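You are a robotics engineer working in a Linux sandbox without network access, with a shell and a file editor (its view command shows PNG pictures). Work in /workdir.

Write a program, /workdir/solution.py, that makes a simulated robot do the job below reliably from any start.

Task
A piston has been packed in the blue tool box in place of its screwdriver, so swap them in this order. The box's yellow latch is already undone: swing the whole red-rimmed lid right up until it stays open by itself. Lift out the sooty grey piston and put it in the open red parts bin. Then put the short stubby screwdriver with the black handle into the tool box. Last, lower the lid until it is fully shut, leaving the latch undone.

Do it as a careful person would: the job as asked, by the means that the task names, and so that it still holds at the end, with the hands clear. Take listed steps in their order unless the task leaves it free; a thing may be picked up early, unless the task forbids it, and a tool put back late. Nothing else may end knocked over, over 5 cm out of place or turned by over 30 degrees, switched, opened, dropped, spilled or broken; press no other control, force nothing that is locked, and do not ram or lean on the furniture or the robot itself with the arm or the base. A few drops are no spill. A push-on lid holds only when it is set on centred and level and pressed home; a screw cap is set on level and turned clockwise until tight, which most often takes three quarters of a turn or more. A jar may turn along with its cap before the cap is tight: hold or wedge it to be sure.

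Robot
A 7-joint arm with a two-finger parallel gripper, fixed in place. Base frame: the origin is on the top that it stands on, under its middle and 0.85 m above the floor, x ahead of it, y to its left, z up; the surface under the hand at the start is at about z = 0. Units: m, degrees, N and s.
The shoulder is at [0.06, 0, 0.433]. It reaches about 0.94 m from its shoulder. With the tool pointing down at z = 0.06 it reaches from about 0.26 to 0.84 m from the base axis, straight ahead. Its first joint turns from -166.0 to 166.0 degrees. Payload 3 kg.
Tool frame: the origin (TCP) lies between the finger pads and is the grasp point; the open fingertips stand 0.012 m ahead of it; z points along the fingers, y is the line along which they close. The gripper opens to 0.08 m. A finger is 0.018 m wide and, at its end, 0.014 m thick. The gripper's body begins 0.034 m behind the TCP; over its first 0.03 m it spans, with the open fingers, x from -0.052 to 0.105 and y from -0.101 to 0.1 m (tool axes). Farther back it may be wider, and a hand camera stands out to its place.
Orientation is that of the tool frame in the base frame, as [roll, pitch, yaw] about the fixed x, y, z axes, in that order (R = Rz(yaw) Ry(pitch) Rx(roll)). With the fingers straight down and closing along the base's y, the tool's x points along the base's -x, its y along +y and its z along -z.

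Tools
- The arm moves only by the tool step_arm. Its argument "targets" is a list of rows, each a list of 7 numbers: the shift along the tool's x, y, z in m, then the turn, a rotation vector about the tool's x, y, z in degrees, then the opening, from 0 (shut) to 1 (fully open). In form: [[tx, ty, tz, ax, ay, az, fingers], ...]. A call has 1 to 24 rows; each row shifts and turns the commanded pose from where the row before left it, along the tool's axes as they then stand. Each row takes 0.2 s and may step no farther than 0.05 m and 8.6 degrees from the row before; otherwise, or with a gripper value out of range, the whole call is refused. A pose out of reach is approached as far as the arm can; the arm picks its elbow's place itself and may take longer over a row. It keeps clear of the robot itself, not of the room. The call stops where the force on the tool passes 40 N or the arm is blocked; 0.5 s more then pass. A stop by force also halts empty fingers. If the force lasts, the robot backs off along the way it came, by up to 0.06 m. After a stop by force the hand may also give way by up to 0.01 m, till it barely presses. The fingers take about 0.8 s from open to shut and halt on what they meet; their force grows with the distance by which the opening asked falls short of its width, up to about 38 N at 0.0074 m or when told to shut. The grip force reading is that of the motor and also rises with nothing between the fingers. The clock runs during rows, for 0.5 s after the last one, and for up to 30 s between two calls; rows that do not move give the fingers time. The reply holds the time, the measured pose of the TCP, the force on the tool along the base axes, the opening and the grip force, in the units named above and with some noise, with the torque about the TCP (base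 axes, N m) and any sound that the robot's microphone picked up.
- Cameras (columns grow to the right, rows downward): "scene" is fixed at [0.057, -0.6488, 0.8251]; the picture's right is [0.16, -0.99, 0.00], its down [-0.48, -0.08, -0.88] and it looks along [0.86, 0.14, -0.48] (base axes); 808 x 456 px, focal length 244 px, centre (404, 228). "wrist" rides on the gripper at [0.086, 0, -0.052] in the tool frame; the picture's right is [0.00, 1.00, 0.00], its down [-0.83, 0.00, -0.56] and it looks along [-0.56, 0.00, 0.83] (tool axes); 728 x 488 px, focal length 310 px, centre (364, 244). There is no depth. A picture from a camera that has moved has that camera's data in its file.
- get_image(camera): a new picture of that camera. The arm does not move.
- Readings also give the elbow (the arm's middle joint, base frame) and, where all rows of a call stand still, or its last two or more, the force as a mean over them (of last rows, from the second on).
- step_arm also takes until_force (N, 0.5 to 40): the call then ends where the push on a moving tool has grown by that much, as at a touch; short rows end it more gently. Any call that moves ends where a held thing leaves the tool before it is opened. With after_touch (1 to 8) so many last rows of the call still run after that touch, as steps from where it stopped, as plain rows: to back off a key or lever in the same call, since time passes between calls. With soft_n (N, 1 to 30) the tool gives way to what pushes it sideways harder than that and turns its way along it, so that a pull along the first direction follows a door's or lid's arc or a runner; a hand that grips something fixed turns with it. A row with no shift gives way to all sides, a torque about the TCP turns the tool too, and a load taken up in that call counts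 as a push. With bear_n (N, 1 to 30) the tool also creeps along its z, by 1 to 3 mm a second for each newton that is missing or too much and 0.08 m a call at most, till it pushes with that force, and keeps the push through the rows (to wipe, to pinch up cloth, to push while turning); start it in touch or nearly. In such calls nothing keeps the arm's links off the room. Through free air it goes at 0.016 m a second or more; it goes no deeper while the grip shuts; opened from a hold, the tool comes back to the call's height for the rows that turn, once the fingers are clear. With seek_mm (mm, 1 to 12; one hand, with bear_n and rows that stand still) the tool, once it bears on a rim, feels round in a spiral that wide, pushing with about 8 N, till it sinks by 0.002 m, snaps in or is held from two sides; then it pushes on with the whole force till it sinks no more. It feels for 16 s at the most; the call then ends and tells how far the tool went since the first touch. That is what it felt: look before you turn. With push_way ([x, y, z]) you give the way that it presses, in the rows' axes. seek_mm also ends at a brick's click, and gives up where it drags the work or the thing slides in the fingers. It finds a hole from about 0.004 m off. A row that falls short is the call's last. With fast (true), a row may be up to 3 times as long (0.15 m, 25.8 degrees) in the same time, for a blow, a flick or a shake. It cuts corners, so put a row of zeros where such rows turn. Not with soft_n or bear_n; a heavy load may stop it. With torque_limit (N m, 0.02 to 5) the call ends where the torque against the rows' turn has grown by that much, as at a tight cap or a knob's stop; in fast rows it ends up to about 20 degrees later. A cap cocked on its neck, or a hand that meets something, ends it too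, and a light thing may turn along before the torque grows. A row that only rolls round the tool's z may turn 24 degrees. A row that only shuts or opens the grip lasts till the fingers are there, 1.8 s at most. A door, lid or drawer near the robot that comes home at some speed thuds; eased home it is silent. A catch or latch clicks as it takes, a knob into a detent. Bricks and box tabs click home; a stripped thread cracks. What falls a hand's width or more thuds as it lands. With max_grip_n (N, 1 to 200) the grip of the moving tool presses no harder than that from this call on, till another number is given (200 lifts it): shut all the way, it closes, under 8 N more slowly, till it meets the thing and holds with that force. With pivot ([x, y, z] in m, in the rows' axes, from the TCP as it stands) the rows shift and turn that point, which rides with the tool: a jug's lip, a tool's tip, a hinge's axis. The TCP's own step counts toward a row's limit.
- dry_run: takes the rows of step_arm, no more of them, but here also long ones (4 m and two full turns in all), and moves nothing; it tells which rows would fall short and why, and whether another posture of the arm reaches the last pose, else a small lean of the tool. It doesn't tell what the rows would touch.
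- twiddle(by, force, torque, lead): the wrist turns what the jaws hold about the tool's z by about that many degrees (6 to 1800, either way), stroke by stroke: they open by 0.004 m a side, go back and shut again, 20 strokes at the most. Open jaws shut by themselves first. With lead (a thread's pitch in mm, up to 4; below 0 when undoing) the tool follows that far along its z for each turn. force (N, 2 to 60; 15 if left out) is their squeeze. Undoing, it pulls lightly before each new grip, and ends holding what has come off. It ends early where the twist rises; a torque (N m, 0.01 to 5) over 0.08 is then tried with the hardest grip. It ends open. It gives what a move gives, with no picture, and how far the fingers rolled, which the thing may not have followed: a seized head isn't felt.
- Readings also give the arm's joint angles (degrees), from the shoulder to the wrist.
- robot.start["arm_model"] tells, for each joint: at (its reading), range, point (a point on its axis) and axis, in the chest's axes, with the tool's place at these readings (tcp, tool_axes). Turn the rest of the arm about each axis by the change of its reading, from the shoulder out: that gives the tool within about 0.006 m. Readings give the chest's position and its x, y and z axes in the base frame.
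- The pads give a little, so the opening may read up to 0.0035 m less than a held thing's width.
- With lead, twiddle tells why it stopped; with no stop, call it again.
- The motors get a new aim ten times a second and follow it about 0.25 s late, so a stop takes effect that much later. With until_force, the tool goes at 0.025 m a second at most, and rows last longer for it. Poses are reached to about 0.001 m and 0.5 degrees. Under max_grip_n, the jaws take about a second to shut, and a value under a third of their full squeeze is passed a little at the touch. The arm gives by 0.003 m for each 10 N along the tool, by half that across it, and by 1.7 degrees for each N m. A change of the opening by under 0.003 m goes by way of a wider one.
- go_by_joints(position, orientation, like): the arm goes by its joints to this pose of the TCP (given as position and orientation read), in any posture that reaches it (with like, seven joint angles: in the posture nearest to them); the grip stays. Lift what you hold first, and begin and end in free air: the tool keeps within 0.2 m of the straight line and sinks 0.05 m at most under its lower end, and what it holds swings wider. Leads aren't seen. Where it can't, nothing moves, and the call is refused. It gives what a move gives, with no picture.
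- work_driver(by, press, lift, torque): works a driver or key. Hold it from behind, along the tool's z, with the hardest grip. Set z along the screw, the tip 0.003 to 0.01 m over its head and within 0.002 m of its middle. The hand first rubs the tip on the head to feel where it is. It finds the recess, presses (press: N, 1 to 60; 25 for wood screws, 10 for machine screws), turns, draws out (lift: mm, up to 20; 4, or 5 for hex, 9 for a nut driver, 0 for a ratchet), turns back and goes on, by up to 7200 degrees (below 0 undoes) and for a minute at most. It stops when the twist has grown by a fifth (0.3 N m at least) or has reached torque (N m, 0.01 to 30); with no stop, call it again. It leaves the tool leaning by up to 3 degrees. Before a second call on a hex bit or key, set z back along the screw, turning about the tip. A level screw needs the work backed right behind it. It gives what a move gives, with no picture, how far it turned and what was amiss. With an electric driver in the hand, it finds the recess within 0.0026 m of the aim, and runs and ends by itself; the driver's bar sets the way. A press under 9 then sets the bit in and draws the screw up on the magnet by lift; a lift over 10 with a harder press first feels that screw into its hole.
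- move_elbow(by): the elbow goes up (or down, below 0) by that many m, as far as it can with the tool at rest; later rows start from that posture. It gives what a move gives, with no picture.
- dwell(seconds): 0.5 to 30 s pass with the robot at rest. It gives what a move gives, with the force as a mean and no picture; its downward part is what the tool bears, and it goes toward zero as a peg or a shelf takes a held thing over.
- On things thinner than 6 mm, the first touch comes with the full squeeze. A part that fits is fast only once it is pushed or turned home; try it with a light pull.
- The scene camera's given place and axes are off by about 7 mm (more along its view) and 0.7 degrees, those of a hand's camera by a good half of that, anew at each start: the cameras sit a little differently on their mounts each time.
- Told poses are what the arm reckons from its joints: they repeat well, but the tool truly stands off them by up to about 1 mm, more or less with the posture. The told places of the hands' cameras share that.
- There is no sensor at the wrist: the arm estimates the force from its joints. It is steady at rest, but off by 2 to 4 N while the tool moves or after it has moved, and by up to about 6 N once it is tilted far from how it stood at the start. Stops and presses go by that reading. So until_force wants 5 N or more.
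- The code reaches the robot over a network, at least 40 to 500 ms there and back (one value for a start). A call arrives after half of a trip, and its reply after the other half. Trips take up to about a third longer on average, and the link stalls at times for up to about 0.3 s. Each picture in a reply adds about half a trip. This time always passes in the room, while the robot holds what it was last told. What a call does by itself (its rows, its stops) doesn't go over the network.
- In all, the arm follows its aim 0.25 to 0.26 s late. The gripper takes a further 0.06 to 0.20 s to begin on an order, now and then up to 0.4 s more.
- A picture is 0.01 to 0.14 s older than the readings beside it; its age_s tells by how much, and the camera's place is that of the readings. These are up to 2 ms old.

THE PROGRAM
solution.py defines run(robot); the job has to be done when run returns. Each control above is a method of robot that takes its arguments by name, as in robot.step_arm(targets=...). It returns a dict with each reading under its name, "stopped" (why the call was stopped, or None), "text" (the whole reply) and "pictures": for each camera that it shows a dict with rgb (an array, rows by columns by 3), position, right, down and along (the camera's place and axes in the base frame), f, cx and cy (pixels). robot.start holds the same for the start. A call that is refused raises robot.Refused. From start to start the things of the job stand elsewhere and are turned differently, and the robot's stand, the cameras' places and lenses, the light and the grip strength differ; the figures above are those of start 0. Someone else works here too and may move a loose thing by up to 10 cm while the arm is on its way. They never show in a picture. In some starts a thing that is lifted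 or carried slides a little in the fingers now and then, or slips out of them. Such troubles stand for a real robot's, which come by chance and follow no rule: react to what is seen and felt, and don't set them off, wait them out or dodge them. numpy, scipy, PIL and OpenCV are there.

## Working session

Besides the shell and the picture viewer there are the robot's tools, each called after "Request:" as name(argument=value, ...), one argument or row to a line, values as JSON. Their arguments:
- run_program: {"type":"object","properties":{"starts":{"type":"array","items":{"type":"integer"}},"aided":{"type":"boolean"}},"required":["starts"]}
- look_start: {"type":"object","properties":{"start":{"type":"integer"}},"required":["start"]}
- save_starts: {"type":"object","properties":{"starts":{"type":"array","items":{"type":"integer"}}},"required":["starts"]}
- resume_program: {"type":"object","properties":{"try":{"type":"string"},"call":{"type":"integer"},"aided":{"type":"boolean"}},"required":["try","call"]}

Start 0 reads:
clock: 0.0
position: [0.3887, 0.3296, 0.4634]
orientation: [-180.0, 0.0, -179.9]
wrist_force: [0.0, 0.0, 0.0]
wrist_torque: [0.0, 0.0, 0.0]
grip_width: 0.08
grip_force: 0.0
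joint angles: [42.9, -15.5, 2.0, 130.8, 0.6, 64.8, 44.5]
elbow: [0.0541, -0.0009, 0.7599]
chest position: [0.0, 0.0001, 0.4331]
chest axes: [[1.0, 0.0, 0.0], [0.0, 1.0, 0.0], [0.0, 0.0, 1.0]]
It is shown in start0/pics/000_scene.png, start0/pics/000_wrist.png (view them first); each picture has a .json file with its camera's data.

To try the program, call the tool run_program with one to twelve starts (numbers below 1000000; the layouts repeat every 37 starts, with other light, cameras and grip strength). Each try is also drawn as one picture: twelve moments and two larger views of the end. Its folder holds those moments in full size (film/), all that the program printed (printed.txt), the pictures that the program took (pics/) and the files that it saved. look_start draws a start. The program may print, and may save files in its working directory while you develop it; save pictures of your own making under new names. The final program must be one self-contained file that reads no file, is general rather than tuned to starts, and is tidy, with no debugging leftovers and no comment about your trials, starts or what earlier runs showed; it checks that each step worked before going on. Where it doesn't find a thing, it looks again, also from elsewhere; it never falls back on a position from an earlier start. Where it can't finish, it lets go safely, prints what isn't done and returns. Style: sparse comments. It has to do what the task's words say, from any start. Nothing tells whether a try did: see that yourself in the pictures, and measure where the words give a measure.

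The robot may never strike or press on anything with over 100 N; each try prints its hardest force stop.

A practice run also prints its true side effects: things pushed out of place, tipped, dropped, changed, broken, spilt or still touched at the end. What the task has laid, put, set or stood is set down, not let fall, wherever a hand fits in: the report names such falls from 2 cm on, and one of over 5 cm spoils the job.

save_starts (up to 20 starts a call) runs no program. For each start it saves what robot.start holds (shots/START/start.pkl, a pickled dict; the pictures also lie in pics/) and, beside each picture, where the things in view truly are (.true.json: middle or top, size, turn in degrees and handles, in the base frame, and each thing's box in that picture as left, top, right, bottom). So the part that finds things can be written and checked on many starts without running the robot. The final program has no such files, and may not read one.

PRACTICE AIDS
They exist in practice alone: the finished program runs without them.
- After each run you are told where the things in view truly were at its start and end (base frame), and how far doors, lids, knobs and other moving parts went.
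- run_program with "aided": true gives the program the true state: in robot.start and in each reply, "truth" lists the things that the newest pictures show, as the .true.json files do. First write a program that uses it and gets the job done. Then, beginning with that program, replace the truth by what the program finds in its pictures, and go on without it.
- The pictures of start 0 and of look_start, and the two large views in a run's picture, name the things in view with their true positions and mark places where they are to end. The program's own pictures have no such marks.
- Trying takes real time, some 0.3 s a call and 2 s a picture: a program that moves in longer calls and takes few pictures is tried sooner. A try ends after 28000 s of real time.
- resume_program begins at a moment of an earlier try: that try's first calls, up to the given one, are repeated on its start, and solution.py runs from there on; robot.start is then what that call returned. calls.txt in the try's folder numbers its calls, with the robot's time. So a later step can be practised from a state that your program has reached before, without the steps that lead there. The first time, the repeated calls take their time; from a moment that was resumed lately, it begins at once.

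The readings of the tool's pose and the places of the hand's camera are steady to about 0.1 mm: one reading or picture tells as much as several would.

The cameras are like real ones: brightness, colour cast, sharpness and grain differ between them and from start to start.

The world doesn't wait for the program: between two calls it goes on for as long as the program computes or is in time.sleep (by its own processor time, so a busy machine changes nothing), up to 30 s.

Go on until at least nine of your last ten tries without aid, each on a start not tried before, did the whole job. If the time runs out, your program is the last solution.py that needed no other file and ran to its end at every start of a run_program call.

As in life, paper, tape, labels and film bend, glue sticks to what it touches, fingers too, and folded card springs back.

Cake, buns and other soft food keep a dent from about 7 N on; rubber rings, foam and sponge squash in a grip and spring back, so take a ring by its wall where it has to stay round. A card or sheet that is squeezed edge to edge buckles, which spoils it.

```bash
cd /workdir; ls -laR . | head -50; cat start0/pics/*.json; nproc; python -V; pip list 2>/dev/null | head -80
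```

```text
.:
total 16
drwxr-xr-x  4 agent agent 4096 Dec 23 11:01 .
drwxr-xr-x 22 root  root  4096 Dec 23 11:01 ..
drwxr-xr-x  2 agent agent 4096 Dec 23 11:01 pics
drwxr-xr-x  3 agent agent 4096 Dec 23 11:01 start0

./pics:
total 8
drwxr-xr-x 2 agent agent 4096 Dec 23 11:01 .
drwxr-xr-x 4 agent agent 4096 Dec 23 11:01 ..

./start0:
total 12
drwxr-xr-x 3 agent agent 4096 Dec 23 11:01 .
drwxr-xr-x 4 agent agent 4096 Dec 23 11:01 ..
drwxr-xr-x 2 agent agent 4096 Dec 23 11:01 pics

./start0/pics:
total 1092
drwxr-xr-x 2 agent agent   4096 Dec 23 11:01 .
drwxr-xr-x 3 agent agent   4096 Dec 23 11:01 ..
-rw-r--r-- 1 agent agent    198 Jan  1  1970 000_scene.json
-rw-r--r-- 1 agent agent 585340 Jan  1  1970 000_scene.png
-rw-r--r-- 1 agent agent    197 Jan  1  1970 000_wrist.json
-rw-r--r-- 1 agent agent 513273 Jan  1  1970 000_wrist.png
{"position": [0.057, -0.6488, 0.8251], "right": [0.1641, -0.9864, 0.0], "down": [-0.4763, -0.0792, -0.8757], "along": [0.8638, 0.1437, -0.4829], "f": 244.5, "cx": 404.0, "cy": 228.0, "age_s": 0.034}{"position": [0.3034, 0.3287, 0.5156], "right": [-0.0009, 1.0, -0.0007], "down": [0.8263, 0.0011, 0.5632], "along": [0.5632, -0.0001, -0.8263], "f": 310.5, "cx": 364.0, "cy": 244.0, "age_s": 0.026}2
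Python 3.13.15
```

View /workdir/start0/pics/000_scene.png

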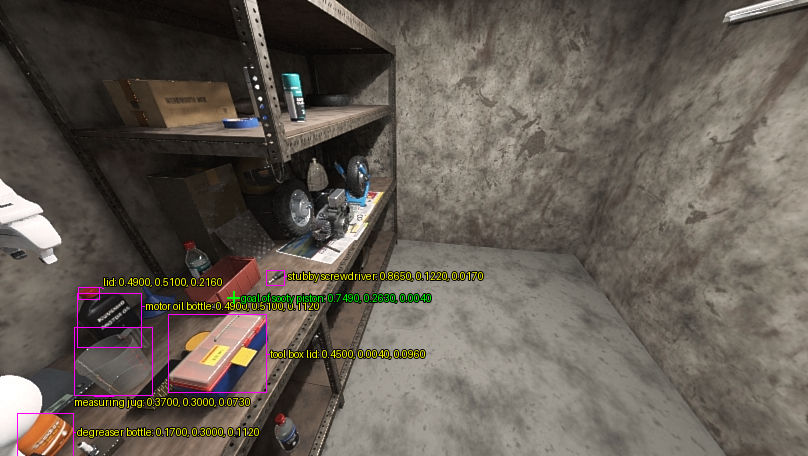

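View /workdir/start0/pics/000_wrist.png

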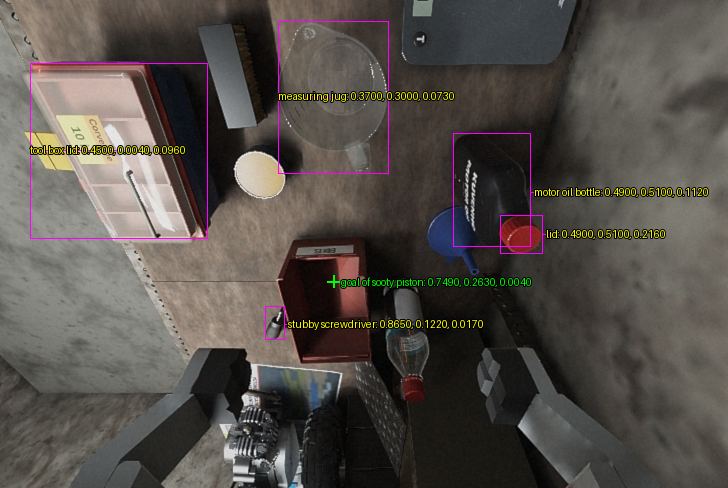

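Request:
save_starts(
  starts=[0,1,2,3,4,5,6,7,8,9,10,11,12,13,14,15,16,17,18,19],
)

```text
shots/0: start.pkl, pics/000_scene.true.json, pics/000_wrist.true.json
shots/1: start.pkl, pics/000_scene.true.json, pics/000_wrist.true.json
shots/2: start.pkl, pics/000_scene.true.json, pics/000_wrist.true.json
shots/3: start.pkl, pics/000_scene.true.json, pics/000_wrist.true.json
shots/4: start.pkl, pics/000_scene.true.json, pics/000_wrist.true.json
shots/5: start.pkl, pics/000_scene.true.json, pics/000_wrist.true.json
shots/6: start.pkl, pics/000_scene.true.json, pics/000_wrist.true.json
shots/7: start.pkl, pics/000_scene.true.json, pics/000_wrist.true.json
shots/8: start.pkl, pics/000_scene.true.json, pics/000_wrist.true.json
shots/9: start.pkl, pics/000_scene.true.json, pics/000_wrist.true.json
shots/10: start.pkl, pics/000_scene.true.json, pics/000_wrist.true.json
shots/11: start.pkl, pics/000_scene.true.json, pics/000_wrist.true.json
shots/12: start.pkl, pics/000_scene.true.json, pics/000_wrist.true.json
shots/13: start.pkl, pics/000_scene.true.json, pics/000_wrist.true.json
shots/14: start.pkl, pics/000_scene.true.json, pics/000_wrist.true.json
shots/15: start.pkl, pics/000_scene.true.json, pics/000_wrist.true.json
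shots/16: start.pkl, pics/000_scene.true.json, pics/000_wrist.true.json
shots/17: start.pkl, pics/000_scene.true.json, pics/000_wrist.true.json
shots/18: start.pkl, pics/000_scene.true.json, pics/000_wrist.true.json
shots/19: start.pkl, pics/000_scene.true.json, pics/000_wrist.true.json
```

```bash
cd /workdir; ls -R shots/0; cat shots/0/pics/*.true.json; python -c "
import pickle
d=pickle.load(open('shots/0/start.pkl','rb'))
for k,v in d.items():
    if k!='pictures': print(k,v)
"; python -c "import cv2,scipy,numpy;print(cv2.__version__,scipy.__version__,numpy.__version__)"; python -c "import matplotlib"; free -g
```

```text
shots/0:
pics
start.pkl

shots/0/pics:
000_scene.json
000_scene.png
000_scene.true.json
000_wrist.json
000_wrist.png
000_wrist.true.json
{"time_s": 0.0, "things": [{"name": "tool box lid", "centre": [0.45, 0.004, 0.096], "handles": [[0.54, -0.063, 0.094]], "moves": "turns", "axis": [-1.0, 0.0, 0.0], "pivot": [0.45, 0.073, 0.089], "now": -0.0, "shut_open": [0.0, 100.0], "box": [168, 314, 266, 392]}, {"name": "parts bin", "top": [0.749, 0.263, 0.004], "size": [0.136, 0.221], "yaw": -87.0}, {"name": "stubby screwdriver", "centre": [0.865, 0.122, 0.017], "size": [0.095, 0.036, 0.033], "yaw": 158.0, "tilt": 0, "foot_top_z": [0.0, 0.033], "handles": [[0.889, 0.112, 0.016]], "box": [266, 270, 284, 285]}, {"name": "lid", "centre": [0.49, 0.51, 0.216], "size": [0.04, 0.04, 0.022], "yaw": 10.0, "tilt": 0, "foot_top_z": [0.205, 0.227], "box": [78, 287, 99, 299]}, {"name": "measuring jug", "centre": [0.37, 0.3, 0.073], "size": [0.173, 0.12, 0.145], "yaw": 20.0, "tilt": 0, "foot_top_z": [0.0, 0.145], "handles": [[0.446, 0.327, 0.08]], "box": [74, 327, 152, 395]}, {"name": "motor oil bottle", "centre": [0.49, 0.51, 0.112], "size": [0.117, 0.058, 0.223], "yaw":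 10.0, "tilt": 0, "foot_top_z": [0.0, 0.223], "box": [77, 293, 141, 347]}, {"name": "degreaser bottle", "centre": [0.17, 0.3, 0.112], "size": [0.099, 0.052, 0.225], "yaw": 20.0, "tilt": 0, "foot_top_z": [0.0, 0.225], "box": [17, 413, 73, 456]}]}{"time_s": 0.0, "things": [{"name": "tool box lid", "centre": [0.45, 0.004, 0.096], "handles": [[0.54, -0.063, 0.094]], "moves": "turns", "axis": [-1.0, 0.0, 0.0], "pivot": [0.45, 0.073, 0.089], "now": -0.0, "shut_open": [0.0, 100.0], "box": [30, 63, 207, 238]}, {"name": "parts bin", "top": [0.749, 0.263, 0.004], "size": [0.136, 0.221], "yaw": -87.0}, {"name": "stubby screwdriver", "centre": [0.865, 0.122, 0.017], "size": [0.095, 0.036, 0.033], "yaw": 158.0, "tilt": 0, "foot_top_z": [0.0, 0.033], "handles": [[0.889, 0.112, 0.016]], "box": [265, 306, 284, 339]}, {"name": "lid", "centre": [0.49, 0.51, 0.216], "size": [0.04, 0.04, 0.022], "yaw": 10.0, "tilt": 0, "foot_top_z": [0.205, 0.227], "box": [500, 215, 542, 253]}, {"name": "measuring jug", "centre": [0.37, 0.3, 0.073], "size": [0.173, 0.12, 0.145], "yaw": 20.0, "tilt": 0, "foot_top_z": [0.0, 0.145], "handles": [[0.446, 0.327, 0.08]], "box": [278, 21, 388, 173]}, {"name": "motor oil bottle", "centre": [0.49, 0.51, 0.112], "size": [0.117, 0.058, 0.223], "yaw": 10.0, "tilt": 0, "foot_top_z": [0.0, 0.223], "box": [453, 133, 530, 246]}, {"name": "degreaser bottle", "centre": [0.17, 0.3, 0.112], "size": [0.099, 0.052, 0.225], "yaw": 20.0, "tilt": 0, "foot_top_z": [0.0, 0.225]}]}stopped None
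text clock: 0.0
position: [0.3887, 0.3296, 0.4634]
orientation: [-180.0, 0.0, -179.9]
wrist_force: [0.0, 0.0, 0.0]
wrist_torque: [0.0, 0.0, 0.0]
grip_width: 0.08
grip_force: 0.0
joint angles: [42.9, -15.5, 2.0, 130.8, 0.6, 64.8, 44.5]
elbow: [0.0541, -0.0009, 0.7599]
chest position: [0.0, 0.0001, 0.4331]
chest axes: [[1.0, 0.0, 0.0], [0.0, 1.0, 0.0], [0.0, 0.0, 1.0]]
clock 0.0
position [0.3887, 0.3296, 0.4634]
orientation [-180.0, 0.0, -179.9]
wrist_force [0.0, 0.0, 0.0]
wrist_torque [0.0, 0.0, 0.0]
grip_width 0.08
grip_force 0.0
joint angles [42.9, -15.5, 2.0, 130.8, 0.6, 64.8, 44.5]
elbow [0.0541, -0.0009, 0.7599]
chest position [0.0, 0.0001, 0.4331]
chest axes [[1.0, 0.0, 0.0], [0.0, 1.0, 0.0], [0.0, 0.0, 1.0]]
arm_model {'at': [42.89, -15.55, 2.04, 130.76, 0.58, 64.76, 44.53], 'range': [[-164.0, 164.0], [-99.0, 99.0], [-164.0, 164.0], [6.0, 174.0], [-164.0, 164.0], [-33.0, 179.0], [-209.0, 119.0]], 'point': [[0.06, 0.0, 0.0], [0.06, 0.0, 0.0], [-0.0021, -0.0577, 0.3045], [0.0541, -0.0014, 0.3266], [0.3259, 0.2678, 0.2376], [0.3259, 0.2678, 0.2376], [0.3886, 0.3296, 0.1307]], 'axis': [[0.0, 0.0, 1.0], [-0.6806, 0.7327, 0.0], [-0.1964, -0.1824, 0.9634], [-0.7053, 0.7088, -0.0096], [0.6442, 0.6353, -0.426], [-0.7023, 0.7119, -0.0005], [0.0006, -0.0001, -1.0]], 'slides': [False, False, False, False, False, False, False], 'tcp': [0.3887, 0.3296, 0.0307], 'tool_axes': [[-1.0, -0.0014, -0.0006], [-0.0014, 1.0, -0.0001], [0.0006, -0.0001, -1.0]]}
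4.12.0 1.16.1 2.3.5
               total        used        free      shared  buff/cache   available
Mem:               3           0           3           0           0           3
Swap:              0           0           0Traceback (most recent call last):
  File "<string>", line 1, in <module>
    import matplotlib
ModuleNotFoundError: No module named 'matplotlib'
```

Request:
save_starts(
  starts=[20,21,22,23,24,25,26,27,28,29,30,31,32,33,34,35,36],
)

```text
shots/20: start.pkl, pics/000_scene.true.json, pics/000_wrist.true.json
shots/21: start.pkl, pics/000_scene.true.json, pics/000_wrist.true.json
shots/22: start.pkl, pics/000_scene.true.json, pics/000_wrist.true.json
shots/23: start.pkl, pics/000_scene.true.json, pics/000_wrist.true.json
shots/24: start.pkl, pics/000_scene.true.json, pics/000_wrist.true.json
shots/25: start.pkl, pics/000_scene.true.json, pics/000_wrist.true.json
shots/26: start.pkl, pics/000_scene.true.json, pics/000_wrist.true.json
shots/27: start.pkl, pics/000_scene.true.json, pics/000_wrist.true.json
shots/28: start.pkl, pics/000_scene.true.json, pics/000_wrist.true.json
shots/29: start.pkl, pics/000_scene.true.json, pics/000_wrist.true.json
shots/30: start.pkl, pics/000_scene.true.json, pics/000_wrist.true.json
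shots/31: start.pkl, pics/000_scene.true.json, pics/000_wrist.true.json
shots/32: start.pkl, pics/000_scene.true.json, pics/000_wrist.true.json
shots/33: start.pkl, pics/000_scene.true.json, pics/000_wrist.true.json
shots/34: start.pkl, pics/000_scene.true.json, pics/000_wrist.true.json
shots/35: start.pkl, pics/000_scene.true.json, pics/000_wrist.true.json
shots/36: start.pkl, pics/000_scene.true.json, pics/000_wrist.true.json
```

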